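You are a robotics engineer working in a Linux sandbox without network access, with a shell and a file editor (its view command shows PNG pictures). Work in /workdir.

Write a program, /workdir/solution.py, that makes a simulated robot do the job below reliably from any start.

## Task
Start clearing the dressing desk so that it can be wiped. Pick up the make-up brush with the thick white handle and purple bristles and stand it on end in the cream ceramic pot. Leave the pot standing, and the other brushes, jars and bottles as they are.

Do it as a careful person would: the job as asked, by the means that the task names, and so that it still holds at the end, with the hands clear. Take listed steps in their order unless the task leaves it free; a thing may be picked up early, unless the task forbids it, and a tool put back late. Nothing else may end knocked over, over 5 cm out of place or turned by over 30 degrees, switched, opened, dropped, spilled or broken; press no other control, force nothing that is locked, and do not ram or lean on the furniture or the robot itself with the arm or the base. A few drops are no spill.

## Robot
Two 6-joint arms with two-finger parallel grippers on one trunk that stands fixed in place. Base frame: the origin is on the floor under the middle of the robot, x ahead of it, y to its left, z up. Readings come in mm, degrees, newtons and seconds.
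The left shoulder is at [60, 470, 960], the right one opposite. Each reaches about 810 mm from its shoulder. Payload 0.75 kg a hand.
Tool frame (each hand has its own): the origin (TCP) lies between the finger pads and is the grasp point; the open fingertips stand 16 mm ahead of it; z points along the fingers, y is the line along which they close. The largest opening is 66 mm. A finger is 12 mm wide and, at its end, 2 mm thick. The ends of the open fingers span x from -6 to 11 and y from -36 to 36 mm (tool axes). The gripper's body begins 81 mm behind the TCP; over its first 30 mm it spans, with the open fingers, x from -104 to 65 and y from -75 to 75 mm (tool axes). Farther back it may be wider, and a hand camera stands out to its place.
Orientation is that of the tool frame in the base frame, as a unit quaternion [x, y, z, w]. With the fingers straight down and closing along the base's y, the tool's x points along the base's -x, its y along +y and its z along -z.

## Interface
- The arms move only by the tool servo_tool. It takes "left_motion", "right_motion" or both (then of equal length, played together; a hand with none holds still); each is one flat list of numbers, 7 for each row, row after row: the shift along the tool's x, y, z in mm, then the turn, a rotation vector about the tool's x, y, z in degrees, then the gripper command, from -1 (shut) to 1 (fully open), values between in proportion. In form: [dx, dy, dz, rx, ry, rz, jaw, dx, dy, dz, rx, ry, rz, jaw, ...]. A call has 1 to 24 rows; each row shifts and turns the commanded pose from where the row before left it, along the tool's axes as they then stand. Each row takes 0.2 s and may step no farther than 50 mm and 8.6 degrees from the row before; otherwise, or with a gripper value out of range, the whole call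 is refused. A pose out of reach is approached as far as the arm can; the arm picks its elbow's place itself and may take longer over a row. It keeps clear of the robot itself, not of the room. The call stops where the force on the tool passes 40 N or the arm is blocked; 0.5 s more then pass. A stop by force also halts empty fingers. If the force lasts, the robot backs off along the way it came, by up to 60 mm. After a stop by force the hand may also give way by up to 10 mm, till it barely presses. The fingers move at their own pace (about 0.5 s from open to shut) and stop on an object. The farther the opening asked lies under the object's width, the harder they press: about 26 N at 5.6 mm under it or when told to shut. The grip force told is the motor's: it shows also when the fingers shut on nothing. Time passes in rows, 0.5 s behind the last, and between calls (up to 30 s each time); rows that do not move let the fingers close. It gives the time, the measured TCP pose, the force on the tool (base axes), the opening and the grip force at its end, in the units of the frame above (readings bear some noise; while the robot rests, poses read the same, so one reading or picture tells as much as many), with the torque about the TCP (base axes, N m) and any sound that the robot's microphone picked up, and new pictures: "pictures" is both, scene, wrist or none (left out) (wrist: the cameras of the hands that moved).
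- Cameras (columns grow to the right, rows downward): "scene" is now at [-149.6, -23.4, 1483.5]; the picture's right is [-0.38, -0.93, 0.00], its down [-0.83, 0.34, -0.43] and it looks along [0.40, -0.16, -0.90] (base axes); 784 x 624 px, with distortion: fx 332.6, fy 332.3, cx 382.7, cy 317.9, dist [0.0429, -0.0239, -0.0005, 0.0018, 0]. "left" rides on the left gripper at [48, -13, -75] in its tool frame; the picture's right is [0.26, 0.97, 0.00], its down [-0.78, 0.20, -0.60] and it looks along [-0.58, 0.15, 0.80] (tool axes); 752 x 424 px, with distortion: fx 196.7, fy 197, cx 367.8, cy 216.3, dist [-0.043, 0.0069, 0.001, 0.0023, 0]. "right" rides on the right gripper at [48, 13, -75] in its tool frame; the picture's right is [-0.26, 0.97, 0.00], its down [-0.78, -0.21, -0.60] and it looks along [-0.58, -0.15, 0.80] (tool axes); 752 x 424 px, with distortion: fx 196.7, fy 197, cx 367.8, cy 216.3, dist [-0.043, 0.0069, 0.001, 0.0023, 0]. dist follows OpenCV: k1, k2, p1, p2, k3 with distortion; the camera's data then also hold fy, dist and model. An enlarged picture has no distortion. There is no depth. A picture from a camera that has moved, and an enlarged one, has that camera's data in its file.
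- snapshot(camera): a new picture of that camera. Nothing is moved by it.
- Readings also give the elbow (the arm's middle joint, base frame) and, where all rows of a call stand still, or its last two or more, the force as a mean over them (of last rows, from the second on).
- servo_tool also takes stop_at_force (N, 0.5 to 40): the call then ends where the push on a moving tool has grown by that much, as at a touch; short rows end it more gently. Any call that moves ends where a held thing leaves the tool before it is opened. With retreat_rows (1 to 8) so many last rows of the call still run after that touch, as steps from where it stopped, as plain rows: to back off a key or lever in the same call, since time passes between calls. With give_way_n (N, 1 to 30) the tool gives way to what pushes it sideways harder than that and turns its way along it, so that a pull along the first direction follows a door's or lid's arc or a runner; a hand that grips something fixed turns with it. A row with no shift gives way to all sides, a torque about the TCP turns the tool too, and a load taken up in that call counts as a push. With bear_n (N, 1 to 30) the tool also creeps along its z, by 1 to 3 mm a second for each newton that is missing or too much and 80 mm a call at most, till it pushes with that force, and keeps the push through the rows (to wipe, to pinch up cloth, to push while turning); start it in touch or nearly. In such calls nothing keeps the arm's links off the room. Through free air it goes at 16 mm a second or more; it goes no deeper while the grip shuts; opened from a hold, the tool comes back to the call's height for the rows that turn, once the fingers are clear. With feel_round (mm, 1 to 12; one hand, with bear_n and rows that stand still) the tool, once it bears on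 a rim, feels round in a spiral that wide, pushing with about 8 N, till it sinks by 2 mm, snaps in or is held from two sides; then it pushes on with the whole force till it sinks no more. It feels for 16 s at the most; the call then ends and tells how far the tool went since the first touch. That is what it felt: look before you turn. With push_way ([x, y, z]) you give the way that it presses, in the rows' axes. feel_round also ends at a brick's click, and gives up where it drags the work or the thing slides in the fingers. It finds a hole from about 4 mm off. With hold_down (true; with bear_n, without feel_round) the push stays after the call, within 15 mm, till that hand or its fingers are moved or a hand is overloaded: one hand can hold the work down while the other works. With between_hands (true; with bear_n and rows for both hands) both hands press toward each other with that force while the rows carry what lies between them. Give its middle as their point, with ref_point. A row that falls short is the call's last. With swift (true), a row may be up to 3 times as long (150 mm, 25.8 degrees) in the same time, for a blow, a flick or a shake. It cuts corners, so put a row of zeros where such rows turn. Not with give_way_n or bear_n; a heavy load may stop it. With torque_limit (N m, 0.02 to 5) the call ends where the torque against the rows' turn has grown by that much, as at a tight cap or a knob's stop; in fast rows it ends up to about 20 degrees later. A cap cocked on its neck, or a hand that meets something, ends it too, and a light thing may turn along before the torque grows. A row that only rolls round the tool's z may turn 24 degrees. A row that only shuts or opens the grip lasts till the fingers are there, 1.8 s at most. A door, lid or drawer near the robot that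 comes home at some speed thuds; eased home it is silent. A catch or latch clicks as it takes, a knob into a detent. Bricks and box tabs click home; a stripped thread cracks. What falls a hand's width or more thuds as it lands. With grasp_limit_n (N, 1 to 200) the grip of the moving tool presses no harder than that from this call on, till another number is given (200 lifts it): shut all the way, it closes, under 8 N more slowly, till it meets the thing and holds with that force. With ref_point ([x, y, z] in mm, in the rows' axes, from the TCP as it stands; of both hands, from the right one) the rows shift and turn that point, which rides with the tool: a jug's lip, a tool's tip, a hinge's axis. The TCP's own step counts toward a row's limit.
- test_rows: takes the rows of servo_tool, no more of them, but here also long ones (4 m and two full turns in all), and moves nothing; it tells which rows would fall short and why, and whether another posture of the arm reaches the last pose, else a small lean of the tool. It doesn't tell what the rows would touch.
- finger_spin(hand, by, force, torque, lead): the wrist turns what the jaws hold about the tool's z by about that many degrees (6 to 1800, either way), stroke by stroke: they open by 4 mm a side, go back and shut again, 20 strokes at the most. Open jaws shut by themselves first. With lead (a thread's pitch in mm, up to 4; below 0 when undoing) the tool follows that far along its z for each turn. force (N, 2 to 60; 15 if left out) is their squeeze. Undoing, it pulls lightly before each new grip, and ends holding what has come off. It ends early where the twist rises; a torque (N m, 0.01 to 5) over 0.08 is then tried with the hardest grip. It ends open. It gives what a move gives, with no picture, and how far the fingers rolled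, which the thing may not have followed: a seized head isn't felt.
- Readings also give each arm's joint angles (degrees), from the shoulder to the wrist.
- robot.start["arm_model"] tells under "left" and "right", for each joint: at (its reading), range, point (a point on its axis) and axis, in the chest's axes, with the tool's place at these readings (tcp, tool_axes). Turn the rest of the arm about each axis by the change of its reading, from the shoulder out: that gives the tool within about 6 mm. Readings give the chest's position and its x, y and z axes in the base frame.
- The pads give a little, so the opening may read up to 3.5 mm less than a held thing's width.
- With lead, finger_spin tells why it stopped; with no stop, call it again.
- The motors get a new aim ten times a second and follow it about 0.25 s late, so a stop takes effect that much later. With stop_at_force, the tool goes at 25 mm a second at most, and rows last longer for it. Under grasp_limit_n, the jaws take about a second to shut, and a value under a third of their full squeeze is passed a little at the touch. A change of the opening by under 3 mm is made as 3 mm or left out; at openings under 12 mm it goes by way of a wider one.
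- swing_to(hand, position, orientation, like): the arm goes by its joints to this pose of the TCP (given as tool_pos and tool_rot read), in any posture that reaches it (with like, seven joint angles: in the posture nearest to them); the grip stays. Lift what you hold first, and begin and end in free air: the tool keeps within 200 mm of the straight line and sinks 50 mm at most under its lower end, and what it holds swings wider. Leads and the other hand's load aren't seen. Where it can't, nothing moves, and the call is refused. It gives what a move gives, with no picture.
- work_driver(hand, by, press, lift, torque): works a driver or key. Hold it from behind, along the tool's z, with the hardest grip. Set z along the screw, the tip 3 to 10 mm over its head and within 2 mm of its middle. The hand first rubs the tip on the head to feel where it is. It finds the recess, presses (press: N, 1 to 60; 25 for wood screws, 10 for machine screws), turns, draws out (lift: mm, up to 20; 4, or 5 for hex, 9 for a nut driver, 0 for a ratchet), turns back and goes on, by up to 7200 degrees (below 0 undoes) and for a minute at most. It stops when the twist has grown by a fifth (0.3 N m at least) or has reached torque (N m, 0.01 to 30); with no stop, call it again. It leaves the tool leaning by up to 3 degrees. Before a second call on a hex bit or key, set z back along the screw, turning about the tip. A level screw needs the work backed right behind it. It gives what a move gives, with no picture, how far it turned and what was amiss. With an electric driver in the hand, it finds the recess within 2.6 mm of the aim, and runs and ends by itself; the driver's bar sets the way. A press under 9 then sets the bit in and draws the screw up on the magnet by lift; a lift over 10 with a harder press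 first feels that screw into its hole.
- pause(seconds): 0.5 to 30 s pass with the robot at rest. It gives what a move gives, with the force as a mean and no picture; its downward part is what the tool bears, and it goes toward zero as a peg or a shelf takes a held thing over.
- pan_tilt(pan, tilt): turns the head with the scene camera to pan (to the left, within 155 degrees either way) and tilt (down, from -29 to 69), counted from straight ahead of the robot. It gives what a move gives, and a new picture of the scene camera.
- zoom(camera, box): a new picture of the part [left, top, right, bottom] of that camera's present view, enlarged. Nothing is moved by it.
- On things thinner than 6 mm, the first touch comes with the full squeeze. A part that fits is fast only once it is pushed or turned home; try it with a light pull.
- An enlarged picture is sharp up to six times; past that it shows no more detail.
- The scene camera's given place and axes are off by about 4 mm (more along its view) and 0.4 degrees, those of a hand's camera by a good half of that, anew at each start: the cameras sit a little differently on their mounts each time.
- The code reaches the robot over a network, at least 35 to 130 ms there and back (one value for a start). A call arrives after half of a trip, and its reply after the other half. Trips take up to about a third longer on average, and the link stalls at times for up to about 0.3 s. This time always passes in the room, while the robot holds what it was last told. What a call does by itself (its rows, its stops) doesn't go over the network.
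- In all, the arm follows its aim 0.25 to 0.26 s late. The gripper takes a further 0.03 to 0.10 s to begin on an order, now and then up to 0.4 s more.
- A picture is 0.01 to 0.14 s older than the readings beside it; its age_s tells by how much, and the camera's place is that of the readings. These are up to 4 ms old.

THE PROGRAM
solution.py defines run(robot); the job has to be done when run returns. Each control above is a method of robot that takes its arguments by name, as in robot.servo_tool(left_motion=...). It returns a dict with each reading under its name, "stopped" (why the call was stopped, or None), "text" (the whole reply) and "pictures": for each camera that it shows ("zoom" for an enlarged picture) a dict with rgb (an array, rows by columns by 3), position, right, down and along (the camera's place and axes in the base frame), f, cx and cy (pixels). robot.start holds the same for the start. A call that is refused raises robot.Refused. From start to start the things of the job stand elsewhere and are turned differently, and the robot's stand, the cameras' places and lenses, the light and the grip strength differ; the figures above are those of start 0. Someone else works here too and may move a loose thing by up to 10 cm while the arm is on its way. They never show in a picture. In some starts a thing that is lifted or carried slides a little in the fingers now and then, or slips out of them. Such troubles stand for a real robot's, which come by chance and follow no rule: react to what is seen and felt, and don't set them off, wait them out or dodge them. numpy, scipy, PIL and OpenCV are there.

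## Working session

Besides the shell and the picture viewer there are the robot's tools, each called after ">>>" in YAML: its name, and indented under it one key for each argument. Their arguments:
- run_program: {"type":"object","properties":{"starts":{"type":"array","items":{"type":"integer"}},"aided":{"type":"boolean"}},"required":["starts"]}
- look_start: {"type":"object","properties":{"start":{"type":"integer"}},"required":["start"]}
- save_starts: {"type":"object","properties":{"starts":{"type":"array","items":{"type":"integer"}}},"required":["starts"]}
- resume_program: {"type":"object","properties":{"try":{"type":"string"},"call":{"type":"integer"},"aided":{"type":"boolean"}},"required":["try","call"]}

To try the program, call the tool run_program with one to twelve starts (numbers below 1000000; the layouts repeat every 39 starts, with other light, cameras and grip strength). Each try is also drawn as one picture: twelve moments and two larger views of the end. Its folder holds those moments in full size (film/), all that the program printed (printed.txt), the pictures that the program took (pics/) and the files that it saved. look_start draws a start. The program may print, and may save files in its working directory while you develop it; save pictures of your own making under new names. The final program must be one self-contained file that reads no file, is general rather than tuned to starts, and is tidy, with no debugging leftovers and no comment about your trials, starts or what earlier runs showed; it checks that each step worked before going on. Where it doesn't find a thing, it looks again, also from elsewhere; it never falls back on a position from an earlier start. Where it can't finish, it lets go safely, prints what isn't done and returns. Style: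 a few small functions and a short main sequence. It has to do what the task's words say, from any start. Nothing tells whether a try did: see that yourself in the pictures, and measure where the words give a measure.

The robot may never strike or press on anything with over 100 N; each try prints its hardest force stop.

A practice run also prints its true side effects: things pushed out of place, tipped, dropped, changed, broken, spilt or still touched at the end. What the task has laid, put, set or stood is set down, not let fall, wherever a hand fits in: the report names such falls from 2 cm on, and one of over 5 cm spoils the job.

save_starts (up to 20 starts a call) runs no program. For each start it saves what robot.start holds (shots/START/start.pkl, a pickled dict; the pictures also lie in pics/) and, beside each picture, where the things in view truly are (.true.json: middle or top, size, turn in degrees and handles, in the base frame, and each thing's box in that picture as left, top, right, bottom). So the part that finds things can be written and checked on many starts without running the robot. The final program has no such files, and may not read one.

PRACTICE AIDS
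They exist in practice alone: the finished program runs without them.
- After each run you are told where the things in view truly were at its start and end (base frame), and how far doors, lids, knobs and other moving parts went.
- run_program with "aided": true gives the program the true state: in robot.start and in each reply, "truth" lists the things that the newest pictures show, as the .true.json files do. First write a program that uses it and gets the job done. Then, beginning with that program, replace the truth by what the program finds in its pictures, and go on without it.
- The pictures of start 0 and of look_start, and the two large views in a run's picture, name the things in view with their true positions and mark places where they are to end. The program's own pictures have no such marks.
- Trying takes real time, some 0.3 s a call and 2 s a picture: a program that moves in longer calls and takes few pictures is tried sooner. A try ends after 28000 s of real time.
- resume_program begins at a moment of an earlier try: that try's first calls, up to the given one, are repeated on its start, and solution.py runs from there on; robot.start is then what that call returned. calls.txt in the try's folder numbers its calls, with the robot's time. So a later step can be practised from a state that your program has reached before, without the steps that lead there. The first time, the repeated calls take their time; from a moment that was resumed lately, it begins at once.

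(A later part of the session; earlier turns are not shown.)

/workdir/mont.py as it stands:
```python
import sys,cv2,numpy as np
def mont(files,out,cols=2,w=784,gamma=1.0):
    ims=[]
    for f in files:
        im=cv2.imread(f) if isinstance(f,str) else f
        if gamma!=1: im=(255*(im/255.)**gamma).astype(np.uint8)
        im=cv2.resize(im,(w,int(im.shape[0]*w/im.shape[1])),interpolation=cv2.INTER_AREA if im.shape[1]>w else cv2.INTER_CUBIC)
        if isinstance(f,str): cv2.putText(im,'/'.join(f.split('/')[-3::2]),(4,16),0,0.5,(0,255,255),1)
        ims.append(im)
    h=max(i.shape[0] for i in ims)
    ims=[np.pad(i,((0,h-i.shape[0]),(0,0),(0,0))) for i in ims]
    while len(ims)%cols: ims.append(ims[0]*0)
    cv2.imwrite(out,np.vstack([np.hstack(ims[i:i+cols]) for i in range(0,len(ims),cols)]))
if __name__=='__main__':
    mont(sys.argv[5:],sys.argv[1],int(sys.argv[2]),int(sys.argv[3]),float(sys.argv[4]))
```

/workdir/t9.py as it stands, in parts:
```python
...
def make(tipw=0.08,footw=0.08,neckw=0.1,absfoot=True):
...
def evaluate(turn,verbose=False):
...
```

```bash
cd /workdir && wc -l dev.py && cat dev.py
```

```text
631 dev.py
"""Stand the white-handled make-up brush in the cream pot, bristles up.

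One hand lifts the brush by its handle, the other takes it over by the ferrule and sets it in the pot.
Lengths are in mm, angles in degrees; poses are 4 x 4 matrices in the base frame.
"""
from collections import namedtuple

import cv2
import numpy as np
from scipy.spatial.transform import Rotation as Rot

UP = np.array([0.0, 0.0, 1.0])
DESK = 750.0
DESK_X, DESK_Y = (170, 650), (-330, 330)
HANDLE, FERRULE, LENGTH = 90.5, 128.0, 161.0
FOOT_RADIUS, NECK_RADIUS = 6.2, 6.7
POT_RADIUS, POT_WALL, POT_HEIGHT, POT_FLOOR = 39.0, 3.5, 95.0, 5.0
UPPER_ARM, FOREARM, HAND = 306.0, 300.0, 200.0
JOINT_LAG = np.radians([[0.12, 0.6, 0.45, 0.3, 0.2, 0.25], [-0.12, -1.4, -0.45, -0.3, -0.45, -0.25]])
PLATFORM_X, PLATFORM_Z = 190.0, 833.0
HAND_OUTLINE = np.array([[x, side * y, z] for side in (1, -1) for x, y, z in (
    (-20, 25, -30), (0, 45, -55), (0, 75, -81), (65, 25, -81), (-50, 25, -95), (-104, 21, -100), (-104, 21, -145))])
HALF_TURN = np.diag([-1.0, -1.0, 1.0, 1.0])
RNG = np.random.default_rng(0)
import pickle; DUMP = []  #DBG
def log(*a): print(*a, file=open("log.txt", "a"))  #DBG
def keep(*e): DUMP.append(e); pickle.dump(DUMP, open("dump.pkl", "wb"))  #DBG
np.set_printoptions(suppress=True, precision=1, linewidth=200)  #DBG


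class Trouble(Exception):
    """A step did not work out."""


class Brush(namedtuple("Brush", "neck axis")):
    """The point where handle and ferrule meet, and the direction towards the bristles."""

    def at(self, from_foot):
        return self.neck + (from_foot - HANDLE) * self.axis

    def moved(self, pose):
        return Brush(pose[:3, :3] @ self.neck + pose[:3, 3], pose[:3, :3] @ self.axis)


# Geometry

def unit(v):
    return v / np.linalg.norm(v, axis=-1, keepdims=True)


def heading(azimuth, elevation=0.0):
    return Rot.from_euler("ZY", [azimuth, -elevation], degrees=True).apply([1.0, 0.0, 0.0])


def make_pose(position, rotation=Rot.identity()):
    pose = np.eye(4)
    pose[:3, :3], pose[:3, 3] = rotation.as_matrix(), position
    return pose


def pointing(position, azimuth, dip):
    """The tool pointing ahead and down with its fingers side by side, camera underneath."""
    return make_pose(position, Rot.from_euler("ZY", [azimuth, 90 + dip], degrees=True))


def raised(pose, height):
    return make_pose(height * UP) @ pose


def grip_pose(point, axis, tilt, depth, roll=0.0, gap=0.0):
    """The tool holding a rod at point, depth ahead of the TCP, or waiting gap above that.

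    The camera is on the side that axis points to and the fingers lean that way by tilt.
    """
    across = unit(np.cross(axis, UP))
    facing = Rot.from_matrix(np.c_[axis, across, np.cross(axis, across)]) * Rot.from_euler("X", roll, degrees=True)
    leaning = Rot.from_euler("Y", tilt, degrees=True)
    return make_pose(point, facing) @ make_pose([0, 0, -gap], leaning) @ make_pose([-3, 0, -depth])


# Vision

class View:
    """A picture with its camera; looks up colour features where points of the room appear."""

    def __init__(self, picture, shift=0.0):
        self.picture = picture
        self.eye = np.asarray(picture["position"]) + shift
        self.axes = np.array([picture[k] for k in ("right", "down", "along")])
        rgb = cv2.GaussianBlur(picture["rgb"].astype(np.float32) / 255, (0, 0), 0.8)
        r, g, b = cv2.split(rgb)
        low, high = rgb.min(2), rgb.max(2)
        self.bright = high
        self.colour = np.log(rgb + 0.15)
        self.light = self.colour.mean(2)
        self.white = low - 0.5 * (high - low)
        self.purple = ((r + b) / 2 - g) / (rgb.mean(2) + 0.1)
        self.warm = (r - b) / (rgb.mean(2) + 0.1)

    def pixels(self, points):
        cam = self.picture
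        x, y, z = np.moveaxis((points - self.eye) @ self.axes.T, -1, 0)
        x, y = x / np.maximum(z, 1), y / np.maximum(z, 1)
        k1, k2, p1, p2, k3 = cam.get("dist", np.zeros(5))
        rr = x * x + y * y
        gain = 1 + rr * (k1 + rr * (k2 + rr * k3))
        u = x * gain + 2 * p1 * x * y + p2 * (rr + 2 * x * x)
        v = y * gain + 2 * p2 * x * y + p1 * (rr + 2 * y * y)
        return cam["cx"] + cam["f"] * u, cam["cy"] + cam.get("fy", cam["f"]) * v

    def read(self, feature, points):
        u, v = (a.astype(np.float32) for a in self.pixels(points))
        return cv2.remap(feature, u, v, cv2.INTER_LINEAR, borderValue=(np.nan,) * 3)


def agreement(evidence, unseen=0.5):
    """Mean of the evidence, each piece squashed to at most 1; a piece outside the picture counts as unseen."""
    return np.nan_to_num(np.tanh(evidence), nan=unseen).mean(1)


def best_fit(score, guesses, step):
    """Climb from the best guess; score(guesses, slack) probes edges slack mm to either side."""
    values = np.concatenate([score(part, 2.5) for part in np.array_split(guesses, len(guesses) // 4000 + 1)])
    best, spread = guesses[values.argmax()], np.diag(np.square(step))
    for slack in np.geomspace(2.5, 1.0, 12):
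        tries = RNG.multivariate_normal(best, spread, 400, check_valid="ignore")
        elite = tries[np.argsort(score(tries, slack))[-30:]]
        spread = (elite - best).T @ (elite - best) / len(elite) * 0.8 + spread * 0.2
        best = elite.mean(0)
    return best, float(score(best[None], 1.8)[0])


def brush_score(view, poses, slack, hidden=0):
    """How well white handle, pink ferrule and dark head show at poses (neck point, direction)."""
    axis = unit(poses[:, None, 3:])
    foot = poses[:, None, :3] - HANDLE * axis
    side = unit(np.cross(axis, foot - view.eye))
    front = np.cross(axis, side)

    def read(feature, along, across=0.0, out=0.0):
        along, across, out = (np.asarray(a, float).reshape(-1, 1) for a in (along, across, out))
        return view.read(feature, foot + along * axis + across * side + out * front)

    def drop(feature, along, out):
        return read(feature, along - slack, [-3, 0, 3], out) - read(feature, along + slack, [-3, 0, 3], out)

    shaft = np.linspace(hidden + 5, FERRULE - 12, 14)
    radius = np.interp(shaft, [0, HANDLE], [FOOT_RADIUS, NECK_RADIUS])
    edges = np.concatenate([read(view.colour, shaft, sign * (radius - slack))
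                            - read(view.colour, shaft, sign * (radius + slack)) for sign in (1, -1)], 1)
    handle = np.linspace(max(hidden, 20), HANDLE - 5, 6)
    ferrule = np.linspace(HANDLE + 4, FERRULE - 5, 6)
    head = np.linspace(FERRULE + 5, LENGTH - 10, 6)
    tint = read(view.purple, handle, 0, 6)
    stain = np.nan_to_num(np.hypot(tint, 0.25 * read(view.warm, handle, 0, 6)))
    facing = np.tanh(4 * (unit(view.eye - foot) * axis).sum(2, keepdims=True))
    end = foot + 0.7 * FOOT_RADIUS * facing * front + np.array([[-2], [0], [2]]) * side
    tip = view.read(view.light, end + 1.5 * slack * axis) - view.read(view.light, end - 1.5 * slack * axis)
    return (0.3 * agreement(2 * np.linalg.norm(edges, axis=2))
            + 0.08 * agreement(3 * tip if not hidden else tip * 0 + 1)
            + 0.07 * agreement(3 * drop(view.light, HANDLE, 6))
            + 0.07 * agreement(-10 * drop(view.purple, HANDLE, 6))
            + 0.12 * agreement(2 * drop(view.light, FERRULE, 6))
            + 0.16 * agreement(8 * (read(view.purple, ferrule, 0, 6) - tint))
            + 0.2 * agreement(1.5 * (read(view.light, handle, 0, 6) - read(view.light, head, 0, 6)))
            - 0.4 * agreement(10 * np.maximum(stain - 0.08, 0)))


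def track_brush(view, expected, reach, turn, hidden=0):
    """Fit the brush near an expected pose, within about reach mm and turn degrees."""
    start = np.r_[expected.neck, expected.axis]
    spread = np.repeat([reach, np.radians(turn)], 3)

    def score(poses, slack):
        return brush_score(view, poses, slack, hidden) - 0.01 * (((poses - start) / spread) ** 2).sum(1)

    guesses = start + RNG.normal(size=(int(20 * reach ** 2 + 1000), 6)) * spread * 0.7
    pose, _ = best_fit(score, guesses, np.minimum(spread, np.repeat([4, 0.06], 3)))
    return Brush(pose[:3], unit(pose[3:])), float(brush_score(view, pose[None], 1.8, hidden)[0])


def track_held(view, expected, pinch):
    """Fit a brush that may have slid or pivoted at the point pinch between the fingers."""
    start = np.r_[(expected.neck - pinch) @ expected.axis, 0, 0, 0, expected.axis]
    spread = np.repeat([10, 2, 0.25], [1, 3, 3])

    def poses(states):
        axis = unit(states[:, 4:])
        return np.c_[pinch + states[:, 1:4] + states[:, :1] * axis, axis]

    def score(states, slack):
        return brush_score(view, poses(states), slack) - 0.01 * (((states - start) / spread) ** 2).sum(1)

    state, _ = best_fit(score, start + RNG.normal(size=(16000, 7)) * spread * 0.7, np.repeat([2, 1, 0.04], [1, 3, 3]))
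    pose = poses(state[None])
    return Brush(pose[0, :3], pose[0, 3:]), float(brush_score(view, pose, 1.8)[0])


def level_grid(z):
    xs, ys = np.meshgrid(np.arange(*DESK_X, 3.0), np.arange(*DESK_Y, 3.0))
    return np.stack([xs, ys, np.full(xs.shape, z)], -1)


def search_lying(view):
    """The brush if it is seen lying on the desk, else None."""
    grid = level_grid(DESK + NECK_RADIUS)
    white = np.nan_to_num(view.read(view.white, grid))
    ridge = cv2.morphologyEx(white, cv2.MORPH_TOPHAT, np.ones((7, 7)))
    middles = grid.reshape(-1, 3)[np.argsort(ridge.ravel())[-800:]]
    angles = np.radians(np.arange(0, 360, 5))
    axes = np.stack([np.cos(angles), np.sin(angles), 0 * angles], 1)
    necks = middles[:, None] + axes * HANDLE / 2
    guesses = np.concatenate([necks, np.broadcast_to(axes, necks.shape)], 2).reshape(-1, 6)
    pose, value = best_fit(lambda p, slack: brush_score(view, p, slack), guesses, [3, 3, 0, 0.04, 0.04, 0])
    log("   lying", pose[:3] - 10 * unit(pose[3:]), unit(pose[3:]) * 100, round(value, 2))  #DBG
    return Brush(pose[:3], unit(pose[3:])) if value > 0.77 else None


def search_standing(view, pot):
    """The brush if it is seen standing in the pot, else None."""
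    axes = np.array([heading(azimuth, elevation) for azimuth in range(0, 360, 6) for elevation in (56, 63, 70)])
    feet = pot + (POT_FLOOR - POT_HEIGHT) * UP + [1, 1, 0] * (29 * unit(axes * [1, 1, 0]) - 90 * axes / axes[:, 2:])
    pose, value = best_fit(lambda p, slack: brush_score(view, p, slack, hidden=60),
                           np.c_[feet + HANDLE * axes, axes], [3, 3, 2, 0.03, 0.03, 0.03])
    brush = Brush(pose[:3], unit(pose[3:]))
    log("   standing", brush.neck - pot, brush.axis * 100, round(value, 2))  #DBG
    return brush if value > 0.6 and brush.axis[2] > 0.7 else None


def pot_score(view, poses, slack):
    """How well the pot's rim and outline show at poses (middle of the rim, upward axis)."""
    top, axis = poses[:, None, :3], unit(poses[:, None, 3:])
    side = unit(np.cross(axis, top - view.eye))
    away = np.cross(side, axis)
    angles = np.radians(np.arange(0, 360, 10))[:, None]
    ring = np.cos(angles) * away + np.sin(angles) * side
    inside, crest, outside = (view.read(view.white, top + (POT_RADIUS + d) * ring)
                              for d in (-POT_WALL - slack, -POT_WALL / 2, slack))
    rim = agreement(6 * (crest - inside), 0) + agreement(6 * (crest - outside), 0)
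    spine = top - np.linspace(5, 65, 6)[:, None] * axis
    gap = np.linalg.norm(np.cross(top - view.eye, axis), axis=2, keepdims=True)
    cosine = np.minimum(POT_RADIUS / gap, 1)
    outline = 0
    for sign in (1, -1):
        out = sign * side * np.sqrt(1 - cosine ** 2) - away * cosine
        outline += agreement(4 * (view.read(view.white, spine + (POT_RADIUS - slack) * out)
                                  - view.read(view.white, spine + (POT_RADIUS + slack) * out)), 0)
    cream = agreement(8 * view.read(view.warm, top + 0.7 * POT_RADIUS * ring[:, ::3]), 0)
    return 0.3 * rim + 0.12 * outline + 0.16 * cream


def search_pot(view):
    """The middle of the pot's rim if the pot is seen standing on the desk, else None."""
    tops = level_grid(DESK + POT_HEIGHT).reshape(-1, 3)
    guesses = np.c_[tops, np.broadcast_to(UP, tops.shape)]
    pose, value = best_fit(lambda p, slack: pot_score(view, p, slack), guesses, [3, 3, 0, 0, 0, 0])
    log("   potsearch", pose[:3], round(value, 2))  #DBG
    return pose[:3] if value > 0.42 else None


def track_pot(view, top, reach):
    start = np.r_[top, UP]
    spread = np.array([reach, reach, 8, 0.08, 0.08, 1e-6])

    def score(poses, slack):
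        return pot_score(view, poses, slack) - 0.01 * (((poses - start) / spread) ** 2).sum(1)

    pose, _ = best_fit(score, start + RNG.normal(size=(8000, 6)) * spread * 0.7, [3, 3, 3, 0.04, 0.04, 0])
    return pose[:3], float(pot_score(view, pose[None], 1.8)[0])


def finger_offset(view, pose, width):
    """How far the hand camera sits from its stated place, judged by the outline of the fingers."""
    front, back, heel, top = np.array([[8.9, 0, 17.8], [-1.1, 0, 17.8], [-20.2, 5.9, -28.2], [15.2, 13.7, -13.2]])
    points = np.r_[np.linspace(back, heel, 12)[1:-1], np.linspace(front, back, 5)[1:-1],
                   np.linspace(front + [0, 1, 0], top, 12)[1:-1]] + [0, width / 2, 0]
    normals = np.repeat([[-0.6, -0.8, 0], [0, -1, 0], [1, 0, 0.3]], [10, 3, 10], 0)
    points, normals = (np.r_[a, a * [1, -1, 1]] for a in (points, normals))

    def score(offsets, slack):
        a, b = (view.read(view.bright, (points + d * normals - offsets[:, None]) @ pose[:3, :3].T + pose[:3, 3])
                for d in (0.6 * slack, -0.6 * slack))
        return agreement(5 * abs(a - b)) - 0.001 * (offsets ** 2).sum(1)

    offset, value = best_fit(score, RNG.normal(size=(3000, 3)) * 2.5, [1, 1, 1])
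    log("finger offset", offset, round(value, 2))  #DBG
    return offset


# Arms

class Arm:
    """One arm: keeps track of its commanded pose and makes up for the friction in its joints."""

    def __init__(self, robot, side):
        self.robot, self.side = robot, side
        self.sign = 1 if side == "left" else -1
        self.shoulder = np.array([60.0, 470.0 * self.sign, 960.0])
        self.camera_offset = None
        self.held = None
        self.lag = JOINT_LAG.copy()
        self.read(robot.start)
        self.aim, self.opening = self.pose, self.width

    def read(self, reply):
        self.pose = make_pose(reply[self.side + "_tool_pos"], Rot.from_quat(reply[self.side + "_tool_rot"]))
        self.width = reply[self.side + "_gripper_width"]
        self.time = reply["time"]  #DBG
        self.reply = reply  #DBG

    def joints(self, pose):
        x, y, z = wrist = pose[:3, 3] - HAND * pose[:3, 2] - self.shoulder
        span = np.linalg.norm(wrist)
        upper, fore = (np.arccos(min(1, (a * a + span * span - b * b) / (2 * a * span)))
                       for a, b in ((UPPER_ARM, FOREARM), (FOREARM, UPPER_ARM)))
        waist, dip = np.arctan2(y, x), np.arccos(z / span)
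        forearm = Rot.from_euler("ZY", [waist, dip + fore])
        return np.r_[waist, dip - upper, upper + fore, (forearm.inv() * Rot.from_matrix(pose[:3, :3])).as_euler("ZYZ")]

    def forward(self, joints):
        upper, fore = Rot.from_euler("ZY", [joints[:2], [joints[0], joints[1] + joints[2]]])
        tool = fore * Rot.from_euler("ZYZ", joints[3:])
        return make_pose(self.shoulder + upper.apply(UPPER_ARM * UP) + fore.apply(FOREARM * UP) + tool.apply(HAND * UP), tool)

    def path(self, goal, pace):
        """Joint angles along a straight line to goal, with the wrist turning evenly."""
        start, end = self.joints(self.pose), self.joints(goal)
        shift = goal[:3, 3] - self.pose[:3, 3]
        count = int(max(np.linalg.norm(shift) / pace, np.degrees(abs(end - start).max()) / 7)) + 1
        steps = [start]
        for part in np.arange(1, count + 1) / count:
            pose = self.forward(start + part * (end - start))
            pose[:3, 3] = self.pose[:3, 3] + part * shift
            steps.append(self.joints(pose))
        return np.array(steps)

    def send(self, aims):
        """Play the commanded poses; tell whether they ran without a stop."""
        rows = []
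        for aim in aims:
            step, self.aim = np.linalg.inv(self.aim) @ aim, aim
            turn = Rot.from_matrix(step[:3, :3]).as_rotvec(degrees=True)
            parts = int(max(np.linalg.norm(step[:3, 3]) / 49, np.linalg.norm(turn) / 8.5)) + 1
            for part in range(parts):
                shift = Rot.from_rotvec(-turn * part / parts, degrees=True).apply(step[:3, 3] / parts)
                rows += [*shift, *turn / parts, min(self.opening / 33 - 1, 1)]
        for first in range(0, len(rows), 7 * 24):
            reply = self.robot.servo_tool(**{self.side + "_motion": [float(v) for v in rows[first:first + 7 * 24]]})
            self.read(reply)
            if reply["stopped"]:
                print("STOP", self.side, self.time, reply["stopped"]); log("STOP", reply["stopped"])  #DBG
                self.aim = self.pose
                return False
        return True

    def move(self, goal, pace=35, touching=False):
        """Go to goal, with each joint's command leading it by what friction holds back."""
        steps = self.path(goal, pace)
        lead, changes = self.joints(self.aim) - steps[0], np.diff(steps, axis=0)
        leads = np.where(changes > 0, np.maximum(lead, self.lag[0]), np.minimum(lead, self.lag[1]))
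        free = self.send([self.forward(aim) for aim in steps[1:] + leads * (abs(changes) > 2e-4)])
        if free and not touching:
            self.learn_lag(steps[0], changes[-1])
        err = np.linalg.inv(goal) @ self.pose  #DBG
        log(f"{self.time:5.1f} {self.side:5s}", self.pose[:3, 3], "err", self.pose[:3, 3] - goal[:3, 3], Rot.from_matrix(err[:3, :3]).as_rotvec(degrees=True), "lag", np.degrees(self.joints(self.aim) - self.joints(self.pose)).round(2).tolist(), "w", self.width, "F", self.reply[self.side + "_force"])  #DBG
        if self.held and self.width < 7:
            self.held = None
            raise Trouble("the brush slipped out of the fingers")
        if not free and not touching:
            raise Trouble(f"the {self.side} arm met something")

    def learn_lag(self, start, last_change):
        """Note how far each joint that has just moved came to rest behind its command."""
        now = self.joints(self.pose)
        for lag, way in zip(self.lag, (1, -1)):
            moved = (way * (now - start) > 0.008) & (way * last_change > 0.002)
            lag += 0.5 * moved * np.clip(self.joints(self.aim) - now - lag, -0.03, 0.03)

    def settle(self, goal):
        for _ in range(3):
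            self.move(goal, pace=12)
            if np.linalg.norm(self.pose[:3, 3] - goal[:3, 3]) < 2.5:
                return

    def touch_down(self, goal):
        """Sink slowly to a goal that lies a little beyond the first contact."""
        for _ in range(2):
            self.move(goal, pace=5, touching=True)
            if self.pose[2, 3] - goal[2, 3] < 7:
                return

    def grip(self, opening):
        """Let the arm relax where it is and set the fingers' opening."""
        self.send([self.pose])
        self.opening = opening
        if not self.send([self.aim] * 3):
            self.send([self.aim] * 3)
        log(f"{self.time:5.1f} {self.side:5s}", self.pose[:3, 3], "grip", opening, self.width, self.reply[self.side + "_finger_force"])  #DBG

    def release(self):
        """Open the fingers a little and draw them back."""
        self.held = None
        self.grip(max(self.width + 14, 24))
        self.move(self.pose @ make_pose([0, 0, -60]), pace=12)

    def look(self):
        picture = self.robot.snapshot(camera=self.side)["pictures"][self.side]
        if self.camera_offset is None:
            self.camera_offset = finger_offset(View(picture), self.pose, self.width)
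        return View(picture, self.pose[:3, :3] @ self.camera_offset)

    def park(self):
        """Rise clear of everything on the desk and wait at the side, out of the scene camera's view."""
        pose = pointing([240, 290 * self.sign, 1050], -10 * self.sign, 50)
        if self.camera_offset is None:
            self.move(pointing([240, self.pose[1, 3], 1060], -10 * self.sign, 70))
        elif self.pose[2, 3] < 960:
            self.move(raised(self.pose, 980 - self.pose[2, 3]), pace=20)
        now = self.joints(self.pose)
        if np.linalg.norm(self.pose[:3, 3] - pose[:3, 3]) > 20 or self.camera_offset is None:
            self.move(min(pose, pose @ HALF_TURN, key=lambda p: abs(self.joints(p) - now).sum()))
        if self.camera_offset is None:
            self.look()

    def misfit(self, pose, pot, limit):
        """By how much the hand at pose is out of reach, or too near the pot, the platform or things behind limit."""
        x, y, z = pose[:3, :3] @ HAND_OUTLINE.T + pose[:3, 3:]
        return max(np.linalg.norm(pose[:3, 3] - HAND * pose[:3, 2] - self.shoulder) - 595,
                   np.max(5 * (np.degrees(abs(self.joints(pose)[3:])) - [165, 120, 165])),
                   np.minimum(POT_RADIUS + 20 - np.hypot(x - pot[0], y - pot[1]), pot[2] + 10 - z).max(),
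                   np.minimum(PLATFORM_X + 10 - x, PLATFORM_Z + 10 - z).max(),
                   np.minimum(x - limit, DESK + 180 - z).max(), 0)


# The job

def desk_views(robot, arms):
    """The desk as the scene camera sees it, then as each hand's camera does."""
    view = View(robot.pan_tilt(pan=0, tilt=52)["pictures"]["scene"])
    u, v = view.pixels(np.array([[x, y, DESK + 50] for x in DESK_X for y in DESK_Y]))
    box = [int(u.min()), int(v.min()) - 15, int(u.max()), int(v.max()) + 15]
    yield View(robot.zoom(camera="scene", box=box)["pictures"]["zoom"])
    for arm in arms:
        arm.move(pointing([280, 90 * arm.sign, 1030], -20 * arm.sign, 90))
        view = arm.look()
        arm.park()
        yield view


def survey(robot, arms):
    """Find the pot and, unless a hand has it, the brush."""
    pot = None
    for view in desk_views(robot, arms):
        keep("survey", 0, view.picture)  #DBG
        found = search_pot(view)
        pot = pot if found is None else found
        if pot is not None:
            brush = arms[0].held or arms[1].held or search_lying(view) or search_standing(view, pot)
            if brush:
                return pot, brush
    raise Trouble("the pot is not to be seen" if pot is None else "the brush is not to be seen")


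def see_brush(arm, expected, reach, hidden):
    view = arm.look()
    brush, value = track_brush(view, expected, reach, 6, hidden)
    keep(arm.side, arm.time, view.picture, arm.camera_offset, arm.pose, tuple(expected), reach, 6, tuple(brush), False, hidden)  #DBG
    local = brush.moved(np.linalg.inv(arm.pose))  #DBG
    log("   brush", brush.at(80.5), brush.axis * 100, round(value, 2), "d", brush.neck - expected.neck, "local", local.neck, local.axis * 100)  #DBG
    if value < (0.72 if hidden else 0.63):
        raise Trouble("the brush is not where it was")
    return brush


def see_held(arm, view):
    """Find anew how the brush sits in the fingers."""
    expected = arm.held.moved(arm.pose)
    pinch = expected.at(HANDLE + (arm.pose[:3, 3] + 9 * arm.pose[:3, 2] - expected.neck) @ expected.axis)
    brush, value = track_held(view, expected, pinch)
    keep(arm.side, arm.time, view.picture, arm.camera_offset, arm.pose, tuple(expected), 0, 0, tuple(brush), True, 0)  #DBG
    local = brush.moved(np.linalg.inv(arm.pose))  #DBG
    log("   held", round(value, 2), "s %.1f -> %.1f" % tuple(HANDLE + (pinch - b.neck) @ b.axis for b in (expected, brush)), "tilt %.0f -> %.0f" % tuple(np.degrees(np.arcsin(abs(b.axis[2]))) for b in (arm.held, local)), local.neck, local.axis * 100)  #DBG
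    if value > 0.66:
        arm.held = brush.moved(np.linalg.inv(arm.pose))


def see_pot(arm, view, expected, reach):
    pot, value = track_pot(view, expected, reach)
    log("   pot", pot, round(value, 2), "foot", arm.held.moved(arm.pose).at(0) - pot)  #DBG
    keep("pot", arm.time, view.picture, arm.camera_offset, arm.pose, pot, expected)  #DBG
    if value < 0.4:
        raise Trouble("the pot is not where it was")
    return pot


def home_in(arm, brush, grip, gaps, hidden=0):
    """Come down on the brush in steps, finding it anew in the hand camera at each."""
    axis = brush.axis
    arm.move(grip(brush, gaps[0]))
    brush = see_brush(arm, brush, 22, hidden)
    for gap in gaps[1:]:
        arm.settle(grip(brush, gap))
        brush = see_brush(arm, Brush(brush.neck, axis), 7, hidden)
    return brush


def take_hold(arm, brush):
    arm.grip(0)
    if not 9 < arm.width < 17:
        raise Trouble("the fingers missed the brush")
    held = brush.moved(np.linalg.inv(arm.pose))
    arm.held = Brush(held.neck * [1, 0, 1], unit(held.axis * [1, 0, 1]))
    keep("grip", arm.time, arm.look().picture, arm.camera_offset, arm.pose, tuple(arm.held))  #DBG


def desk_grip(brush, station, tilt, gap=0):
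    """The tool holding the lying brush station mm from its foot, leaning out over the nearer end."""
    way = 1 if station < HANDLE else -1
    return grip_pose(brush.at(station), way * unit(brush.axis * [1, 1, 0.5]), tilt, 10.5, gap=gap)


def choose_grip(left, right, brush, pot, home):
    """The handiest grip that there is room for; what stands farther back than the brush's first place is avoided."""
    grips = [(left, 28, 33), (right, 108, 35), (left, 28, 20), (right, 28, 33), (left, 28, 8), (right, 28, 15)]
    misfits = [arm.misfit(desk_grip(brush, *grip), pot, home.neck[0]) for arm, *grip in grips]
    log("   misfits", np.array(misfits))  #DBG
    for grip, misfit in zip(grips, misfits):
        if misfit <= min(min(misfits) + 8, 18):
            return grip
    raise Trouble("there is no room to grip the brush")


def pick_up(arm, brush, station, tilt):
    """Lift the brush off the desk; return where this arm found it."""
    def grip(seen, gap):
        return desk_grip(seen, station, tilt, gap)

    arm.opening = 23
    arm.move(make_pose([-40, 80 * arm.sign, 0]) @ grip(brush, 220))
    brush = home_in(arm, brush, grip, (100, 40, 14))
    arm.touch_down(grip(brush, -1))
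    take_hold(arm, brush.moved(make_pose((arm.pose[2, 3] - grip(brush, 0)[2, 3]) * UP)))
    arm.move(raised(arm.pose, 20), pace=8)
    arm.move(make_pose([-25, 8 * arm.sign, 105]) @ arm.pose, pace=15)
    return brush


def lay_down(arm, place):
    """Lay the held brush on the desk at place."""
    tilt = min(np.degrees(np.arcsin(abs(arm.held.axis[2]))), 35)
    arm.move(make_pose([-40, 0, 0]) @ desk_grip(place, 15, tilt, 150), pace=20)
    arm.settle(desk_grip(place, 15, tilt, 40))
    arm.touch_down(desk_grip(place, 15, tilt))
    arm.release()


def hand_over(giver, taker, home):
    """Offer the brush in the free air in front of its first place and take it over by the ferrule."""
    def grip(seen, gap):
        return grip_pose(seen.at(108), -seen.axis, 45, 7, -30, gap)

    place = np.clip(home.neck + [-120, -27, 0], [330, -60, 925], [400, -10, 925])
    direction = heading(-25, 20)
    tilt = min(np.degrees(np.arcsin(abs(giver.held.axis[2]))) + 4, 37)
    giver.move(grip_pose(place - 80 * direction, direction, tilt, 10.5), pace=15)
    taker.opening = 50
    taker.move(pointing(place + [-50, -50, 130], 10, 60))
    see_held(giver, giver.look())
    brush = home_in(taker, giver.held.moved(giver.pose), grip, (75, 45, 22, 0), hidden=45)
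    take_hold(taker, brush)
    giver.release()
    giver.park()


def stand_in_pot(arm, pot):
    """Lower the brush foot first into the pot and let go once it stands on the bottom."""
    def upright(short, height):
        pose = pointing([0, 0, 0], -5, np.clip(np.degrees(np.arcsin(abs(arm.held.axis[2]))) + 8, 50, 70))
        brush = arm.held.moved(pose)
        return make_pose(pot + [-short, 0, height] - np.r_[brush.at(45)[:2], brush.at(0)[2]]) @ pose

    arm.move(raised(arm.pose, max(980 - arm.pose[2, 3], 0)), pace=15)
    for short, height, reach in ((60, 40, 22), (42, 25, 7)):
        arm.move(upright(short, height))
        view = arm.look()
        see_held(arm, view)
        pot = see_pot(arm, view, pot, reach)
    arm.settle(upright(0, 20))
    arm.move(upright(0, -65), pace=15)
    pot = see_pot(arm, arm.look(), pot, 8)
    arm.touch_down(upright(0, POT_FLOOR - POT_HEIGHT - 3))
    arm.release()


def recover(left, right):
    """Take the empty hands away from whatever they were about to grip."""
    for arm in (right, left):
        if not arm.held and arm.pose[2, 3] < 1000:
            arm.release()


def run(robot):
    left, right = arms = Arm(robot, "left"), Arm(robot, "right")
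    home, troubled = None, False
    for _ in range(8):
        try:
            if troubled:
                recover(left, right)
            troubled = False
            right.park()
            if not left.held:
                left.park()
                pot, brush = survey(robot, arms)
            if not left.held and not right.held:
                if brush.axis[2] > 0.7:
                    print("The brush stands in the pot.")
                    return
                home = home or brush
                arm, station, tilt = choose_grip(left, right, brush, pot, home)
                found = pick_up(arm, brush, station, tilt)
                if arm is right and station < HANDLE:
                    lay_down(right, home.moved(make_pose(found.neck - brush.neck)))
            if left.held:
                hand_over(left, right, home)
            if right.held:
                stand_in_pot(right, pot)
        except (Trouble, robot.Refused) as trouble:
            print("Setback:", trouble)
            log("TROUBLE", trouble)  #DBG
            troubled = True
    print("Not done: the brush does not stand in the pot.")
```

```bash
cd /workdir && cat t9.py; echo ------; cat dd.py; echo -----; cat summ.py; ls; ls runs
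```

```text
from dd import *
import dev
from dev import *
D.log=lambda *a:None
def make(tipw=0.08,footw=0.08,neckw=0.1,absfoot=True):
  def brush_score(view, poses, slack, hidden=0):
    axis = unit(poses[:, None, 3:])
    foot = poses[:, None, :3] - HANDLE * axis
    side = unit(np.cross(axis, foot - view.eye))
    front = np.cross(axis, side)
    def read(feature, along, across=0.0, out=0.0):
        along, across, out = (np.asarray(a, float).reshape(-1, 1) for a in (along, across, out))
        return view.read(feature, foot + along * axis + across * side + out * front)
    def drop(feature, along, out, span=1):
        return read(feature, along - span*slack, [-3, 0, 3], out) - read(feature, along + span*slack, [-3, 0, 3], out)
    shaft = np.linspace(hidden + 5, FERRULE - 12, 14)
    radius = np.interp(shaft, [0, HANDLE], [FOOT_RADIUS, NECK_RADIUS])
    edges = np.concatenate([read(view.colour, shaft, sign * (radius - slack))
                            - read(view.colour, shaft, sign * (radius + slack)) for sign in (1, -1)], 1)
    handle = np.linspace(max(hidden, 20), HANDLE - 5, 6)
    ferrule = np.linspace(HANDLE + 4, FERRULE - 5, 6)
    head = np.linspace(FERRULE + 5, LENGTH - 10, 6)
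    tint = read(view.purple, handle, 0, 6)
    stain = np.nan_to_num(np.hypot(tint, 0.25 * read(view.warm, handle, 0, 6)))
    collar = np.nan_to_num(abs(read(view.purple, HANDLE - slack*np.array([1,1,2,2]), [-3,3,-3,3], 6) - tint[:, -2:-1]))
    facing = np.tanh(4 * (unit(view.eye - foot) * axis).sum(2, keepdims=True))
    end = foot + 0.7 * FOOT_RADIUS * facing * front + np.array([[-2], [0], [2]]) * side
    tip = view.read(view.light, end + 1.5 * slack * axis) - view.read(view.light, end - 1.5 * slack * axis)
    return (0.3 * agreement(2 * np.linalg.norm(edges, axis=2))
            + (footw * agreement(3 * tip) if (not hidden or absfoot) else footw*0.76)
            + tipw * (agreement(2 * abs(drop(view.light, LENGTH-1, 0, 2)))-0.5)
            + 0.07 * agreement(3 * drop(view.light, HANDLE, 6))
            + 0.07 * agreement(-10 * drop(view.purple, HANDLE, 6))
            - neckw * agreement(15 * collar)
            + 0.12 * agreement(2 * drop(view.light, FERRULE, 6))
            + 0.16 * agreement(8 * (read(view.purple, ferrule, 0, 6) - tint))
            + 0.2 * agreement(1.5 * (read(view.light, handle, 0, 6) - read(view.light, head, 0, 6)))
            - 0.4 * agreement(10 * np.maximum(stain - 0.08, 0)))
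  return brush_score
RUNS=[r[5:] for r in sorted(glob.glob('runs/009*')+glob.glob('runs/01[012]*'))]
DATA={}
for r in RUNS:
    E=dump(r); T=[e for e in E if e[0]=='right' and not e[9]][-4:]; H=[e for e in E if e[0]=='right' and e[9]]
    DATA[r]=([(e,view(e)) for e in T],[(e,view(e)) for e in H])
def tilt(b,e): return np.degrees(np.arcsin(abs(b.moved(np.linalg.inv(e[4])).axis[2])))
def evaluate(turn,verbose=False):
    dn=[];da=[];dh=[];vals=[]
    for r,(T,H) in DATA.items():
        first=D.Brush(*T[0][0][5]); b=first; F=[]
        for k,(e,v) in enumerate(T):
            b,val=D.track_brush(v,D.Brush(b.neck,first.axis),22 if k==0 else 7,turn,45); F.append(b); vals.append(val)
        n=np.array([f.at(108) for f in F]); el=np.degrees(np.arcsin([f.axis[2] for f in F]))
        e=T[-1][0]; l=b.moved(np.linalg.inv(e[4])); l=D.Brush(l.neck*[1,0,1],unit(l.axis*[1,0,1])); hs=[]
        for eh,v in H:
            ex=l.moved(eh[4]); pinch=ex.at(HANDLE+(eh[4][:3,3]+9*eh[4][:3,2]-ex.neck)@ex.axis); h,hv=D.track_held(v,ex,pinch); hs.append(tilt(h,eh))
        depth=(l.at(108)-[3,0,7])@[-0.707,0,0.707]
        dn.append(np.linalg.norm(n[1:]-n[1:].mean(0),axis=1).max()); da.append(el.std()); dh.append(tilt(b,e)-np.mean(hs))
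        if verbose: print(r[9:],'el',el.round(0),f'dn {dn[-1]:.1f} depth {depth:.1f} tilt {tilt(b,e):.0f} held',np.round(hs),f'{val:.2f} {hv:.2f}')
    print(f'turn {turn}: dn mean {np.mean(dn):.2f} max {np.max(dn):.1f}; el std {np.mean(da):.2f} max {np.max(da):.1f}; tilt-held rms {np.sqrt(np.mean(np.square(dh))):.1f} max {np.abs(dh).max():.1f}; val min {min(vals):.2f} mean {np.mean(vals):.2f}')
if __name__=='__main__':
    for name,kw in (('old',dict(tipw=0,neckw=0,absfoot=False)),('tip',dict(neckw=0,absfoot=False)),('foot',dict(tipw=0,neckw=0)),('neck',dict(tipw=0,absfoot=False)),('all',{})):
        dev.brush_score=make(**kw); print(name,end=' '); evaluate(12,name=='all')
------
import pickle,glob,sys,numpy as np,cv2
import dev as D
from draw import draw
from mont import mont
np.set_printoptions(suppress=True,precision=1,linewidth=200)
def dump(r): return pickle.load(open(f'runs/{r}/dump.pkl','rb'))
def view(e): return D.View(e[2],e[4][:3,:3]@e[3])
-----
import sys,glob,re
for r in sorted(glob.glob('runs/'+sys.argv[1]+'*')):
    try: L=open(r+'/log.txt').read().split('\n')
    except: continue
    out=r[10:]+' '; prev=''
    for l in L:
        w=l.split()
        if l.startswith('   brush'):
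            m=re.search(r'\] (\-?\d\.\d+) d \[(.*?)\]',l); d=[float(x) for x in m.group(2).split()]
            out+=f' b{float(m.group(1))*100:.0f}/{sum(x*x for x in d)**.5:.0f}'
        elif l.startswith('   pot '):
            m=re.search(r'\] (\-?\d\.\d+) foot \[(.*?)\]',l); out+=f' P{float(m.group(1))*100:.0f}({",".join(str(round(float(x))) for x in m.group(2).split())})'
        elif w and w[0] in('lying','standing','potsearch'): out+=f' {w[0][0]}{float(w[-1])*100:.0f}'
        elif l.startswith('   held'): out+=f' H{float(w[1])*100:.0f}(s{float(w[3]):.0f}>{float(w[5]):.0f},t{w[7]}>{w[9]})'
        elif ' grip 0 ' in l:
            m=re.search(r'err \[(.*?)\]',prev); out+=(f' z{float(m.group(1).split()[2]):.0f}' if m else '')+' G'+w[-2]
        elif l.startswith('TROUBLE') or l.startswith('STOP'): out+=' <'+l+'>'
        prev=l
    print(out)
dd.py
dev.py
dev_007.py
dev_010.py
draw.py
exp_common.py
fake.py
fr.py
geo.py
geo2.py
kin.py
lib.py
mont.py
pics
runs
shots
solution.py
start0
summ.py
t1.py
t2.py
t3.py
t4.py
t5.py
t6.py
t7.py
t8.py
t9.py
vis0.py
vision.py
003_start0
004_start1
005_start2
006_start0
006_start1
006_start2
006_start4
007_start0
007_start12
007_start16
007_start26
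007_start3
007_start5
007_start7
007_start9
008_start100
008_start101
008_start102
008_start103
008_start104
008_start105
008_start106
008_start107
009_start100
010_start101
010_start102
010_start103
010_start104
010_start105
010_start106
010_start107
010_start108
011_start109
012_start10831
012_start11972
012_start13004
012_start14159
012_start2001
012_start3117
012_start4242
012_start5309
012_start6480
012_start7515
012_start8623
012_start9790
```

```bash
cd /workdir && cat > t10.py <<'EOF'
from t9 import *
for name,kw in (('neck',dict(tipw=0,absfoot=False)),('neck+tip',dict(absfoot=False))):
    dev.brush_score=make(**kw)
    for turn in (6,10):
        print(name,end=' '); evaluate(turn, name=='neck+tip' and turn==10)
EOF
time python3 t10.py; python3 summ.py 012
```

```text
neck turn 6: dn mean 1.54 max 4.2; el std 0.79 max 1.9; tilt-held rms 2.6 max 4.7; val min 0.79 mean 0.84
neck turn 10: dn mean 1.70 max 4.0; el std 1.48 max 3.3; tilt-held rms 2.2 max 4.5; val min 0.79 mean 0.84
neck+tip turn 6: dn mean 2.21 max 5.5; el std 1.62 max 4.6; tilt-held rms 1.9 max 3.7; val min 0.76 mean 0.86
neck+tip 100 el [20. 19. 20. 24.] dn 4.7 depth -8.5 tilt 51 held [50. 50.] 0.82 0.92
101 el [27. 10. 13. 12.] dn 2.5 depth 2.2 tilt 36 held [37. 35.] 0.87 0.84
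102 el [13. 13. 14. 15.] dn 1.2 depth 6.0 tilt 38 held [37. 39.] 0.90 0.83
103 el [16. 16. 17. 18.] dn 0.4 depth -1.6 tilt 46 held [46. 46.] 0.87 0.87
104 el [20. 23. 19. 20.] dn 2.8 depth -4.7 tilt 46 held [46. 46.] 0.79 0.89
105 el [13. 18. 15. 16.] dn 1.9 depth -1.3 tilt 44 held [41. 41.] 0.90 0.86
106 el [13. 23. 16. 16.] dn 2.4 depth 1.3 tilt 40 held [40. 39.] 0.88 0.83
107 el [14. 29. 23. 19.] dn 4.1 depth -1.1 tilt 44 held [42. 42.] 0.86 0.85
108 el [33. 34. 29. 25.] dn 5.5 depth -6.3 tilt 51 held [48. 48.] 0.88 0.91
109 el [18. 20. 20. 20.] dn 0.8 depth -8.5 tilt 49 held [50. 50.] 0.85 0.92
10831 el [15. 15. 16. 18.] dn 1.8 depth -4.5 tilt 43 held [43. 43.] 0.87 0.84
11972 el [13. 14. 19. 17.] dn 0.8 depth -0.2 tilt 44 held [42. 43.] 0.86 0.86
13004 el [21. 23. 24. 22.] dn 1.5 depth -7.8 tilt 45 held [47. 47.] 0.86 0.88
14159 el [19. 24. 20. 22.] dn 1.6 depth -5.2 tilt 45 held [47. 46.] 0.89 0.88
2001 el [20. 19. 18. 19.] dn 0.8 depth -3.2 tilt 46 held [46. 46.] 0.85 0.86
3117 el [25. 28. 26. 27.] dn 0.6 depth -12.2 tilt 52 held [52. 56.] 0.86 0.92
4242 el [29. 28. 29. 29.] dn 2.1 depth -12.7 tilt 55 held [56. 56.] 0.83 0.87
5309 el [17. 31. 27. 26.] dn 1.9 depth -5.3 tilt 51 held [50. 50.] 0.87 0.86
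6480 el [13. 15. 17. 14.] dn 2.2 depth 2.7 tilt 36 held [37. 38.] 0.88 0.83
7515 el [13. 15. 18. 17.] dn 2.7 depth -1.8 tilt 45 held [45. 44.] 0.89 0.88
8623 el [26. 25. 23. 23.] dn 2.2 depth -4.5 tilt 48 held [51. 51.] 0.84 0.89
9790 el [16. 12. 27. 18.] dn 4.8 depth -0.9 tilt 44 held [43. 44.] 0.86 0.86
turn 10: dn mean 2.23 max 5.5; el std 2.33 max 6.6; tilt-held rms 1.4 max 3.2; val min 0.77 mean 0.86
tart10831  p60 l93 b96/13 b88/6 b82/2 z4 G11.8 H75(s27>26,t32>36) b86/9 b85/1 b86/2 b84/3 G12.5 H82(s107>110,t45>42) P57(-57,6,50) H81(s110>110,t42>42) P57(-52,1,26) P67(-13,-3,-68) p55 l59 s75
tart11972  p56 l93 b96/9 b86/4 b80/1 z5 G12.0 H78(s29>30,t33>36) b84/13 b85/2 b85/1 b85/2 G13.8 H85(s109>112,t43>37) P63(-73,-10,40) H83(s112>111,t37>37) P54(-52,2,28) P62(-9,0,-63) p54 l57 s77
tart13004  p59 l88 b94/12 b88/2 b75/3 z1 G11.7 H75(s25>25,t34>35) b86/13 b87/2 b84/2 b84/3 G11.1 H85(s108>110,t44>42) P62(-57,12,48) H84(s110>111,t42>43) P60(-51,1,26) P72(-12,1,-67) p57 l57 s65
tart14159  p81 l92 b93/7 b86/3 b81/1 z5 G11.9 H72(s30>27,t33>37) b86/10 b87/1 b88/0 b87/1 G12.4 H85(s108>110,t43>45) P68(-69,3,37) H86(s110>110,t45>46) P67(-50,0,26) P60(-2,0,-63) p77 l67 s75
tart2001  p60 l92 b93/12 b92/5 b84/3 z4 G12.0 H79(s27>27,t34>37) b84/17 b84/1 b86/1 b85/1 G13.0 H84(s109>111,t44>43) P67(-60,5,46) H84(s111>111,t43>44) P64(-48,0,26) P73(-8,-1,-67) p58 l59 s53 p34 l49 s61
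tart3117  p72 l93 b92/10 b89/4 b74/5 z1 G11.7 H73(s27>28,t37>38) b84/33 b86/8 b84/1 b82/1 G9.6 H82(s110>110,t46>49) P68(-82,20,36) H88(s110>109,t49>54) P79(-40,4,30) P62(-2,-5,-62) p73 l64 s68
tart4242  p85 l95 b89/14 b88/2 b78/4 z2 G11.9 H76(s27>26,t36>37) b81/19 b84/2 b85/3 b83/10 G9.0 <TROUBLE the fingers missed the brush> H76(s26>25,t37>41) b79/21 b85/3 b81/4 b85/10 G10.1 H82(s111>110,t42>45) P61(-78,-25,32) H79(s111>111,t45>45) P72(-49,5,24) P71(4,2,-61) p78 l58 s70
tart5309  p82 l90 b90/7 b91/4 b83/1 z3 G11.7 H77(s25>25,t33>35) b86/16 b84/4 b86/3 b86/2 G11.7 H85(s107>108,t46>49) P66(-84,5,34) H83(s108>107,t49>49) P75(-48,5,30) P54(2,-2,-60) p81 l61 s72
tart6480  p76 l93 b91/15 b87/11 b73/4 z5 G11.8 H75(s27>26,t31>34) b82/35 b87/3 b87/1 b87/4 G14.0 H78(s110>111,t43>38) P60(-75,6,36) H78(s111>111,t38>36) P56(-54,2,25) P60(-11,0,-63) p74 l63 s75
tart7515  p75 l93 b92/22 b87/3 b69/2 z4 G11.8 H75(s26>25,t32>37) b84/19 b87/2 b86/2 b87/3 G13.4 H80(s108>108,t43>42) P68(-68,19,51) H84(s108>108,t42>43) P65(-47,-1,26) P71(-12,-2,-66) p71 l63 s79
tart8623  p56 l87 b89/17 b90/4 b83/2 z3 G11.9 H74(s26>26,t32>34) b82/14 b85/1 b83/2 b83/2 G13.2 H89(s110>112,t46>49) P66(-57,-16,35) H86(s112>111,t49>50) P71(-52,3,30) P67(-3,0,-63) p58 l59 s74
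tart9790  p74 l94 b91/10 b89/2 b76/1 z3 G11.8 H80(s28>28,t33>40) b84/11 b84/1 b85/1 b82/1 G13.0 H81(s108>109,t46>43) P67(-89,11,38) H84(s109>109,t43>44) P56(-46,-1,24) P59(-5,-4,-63) p72 l62 s78
real	1m10.059s
user	1m9.071s
sys	0m1.103s
```

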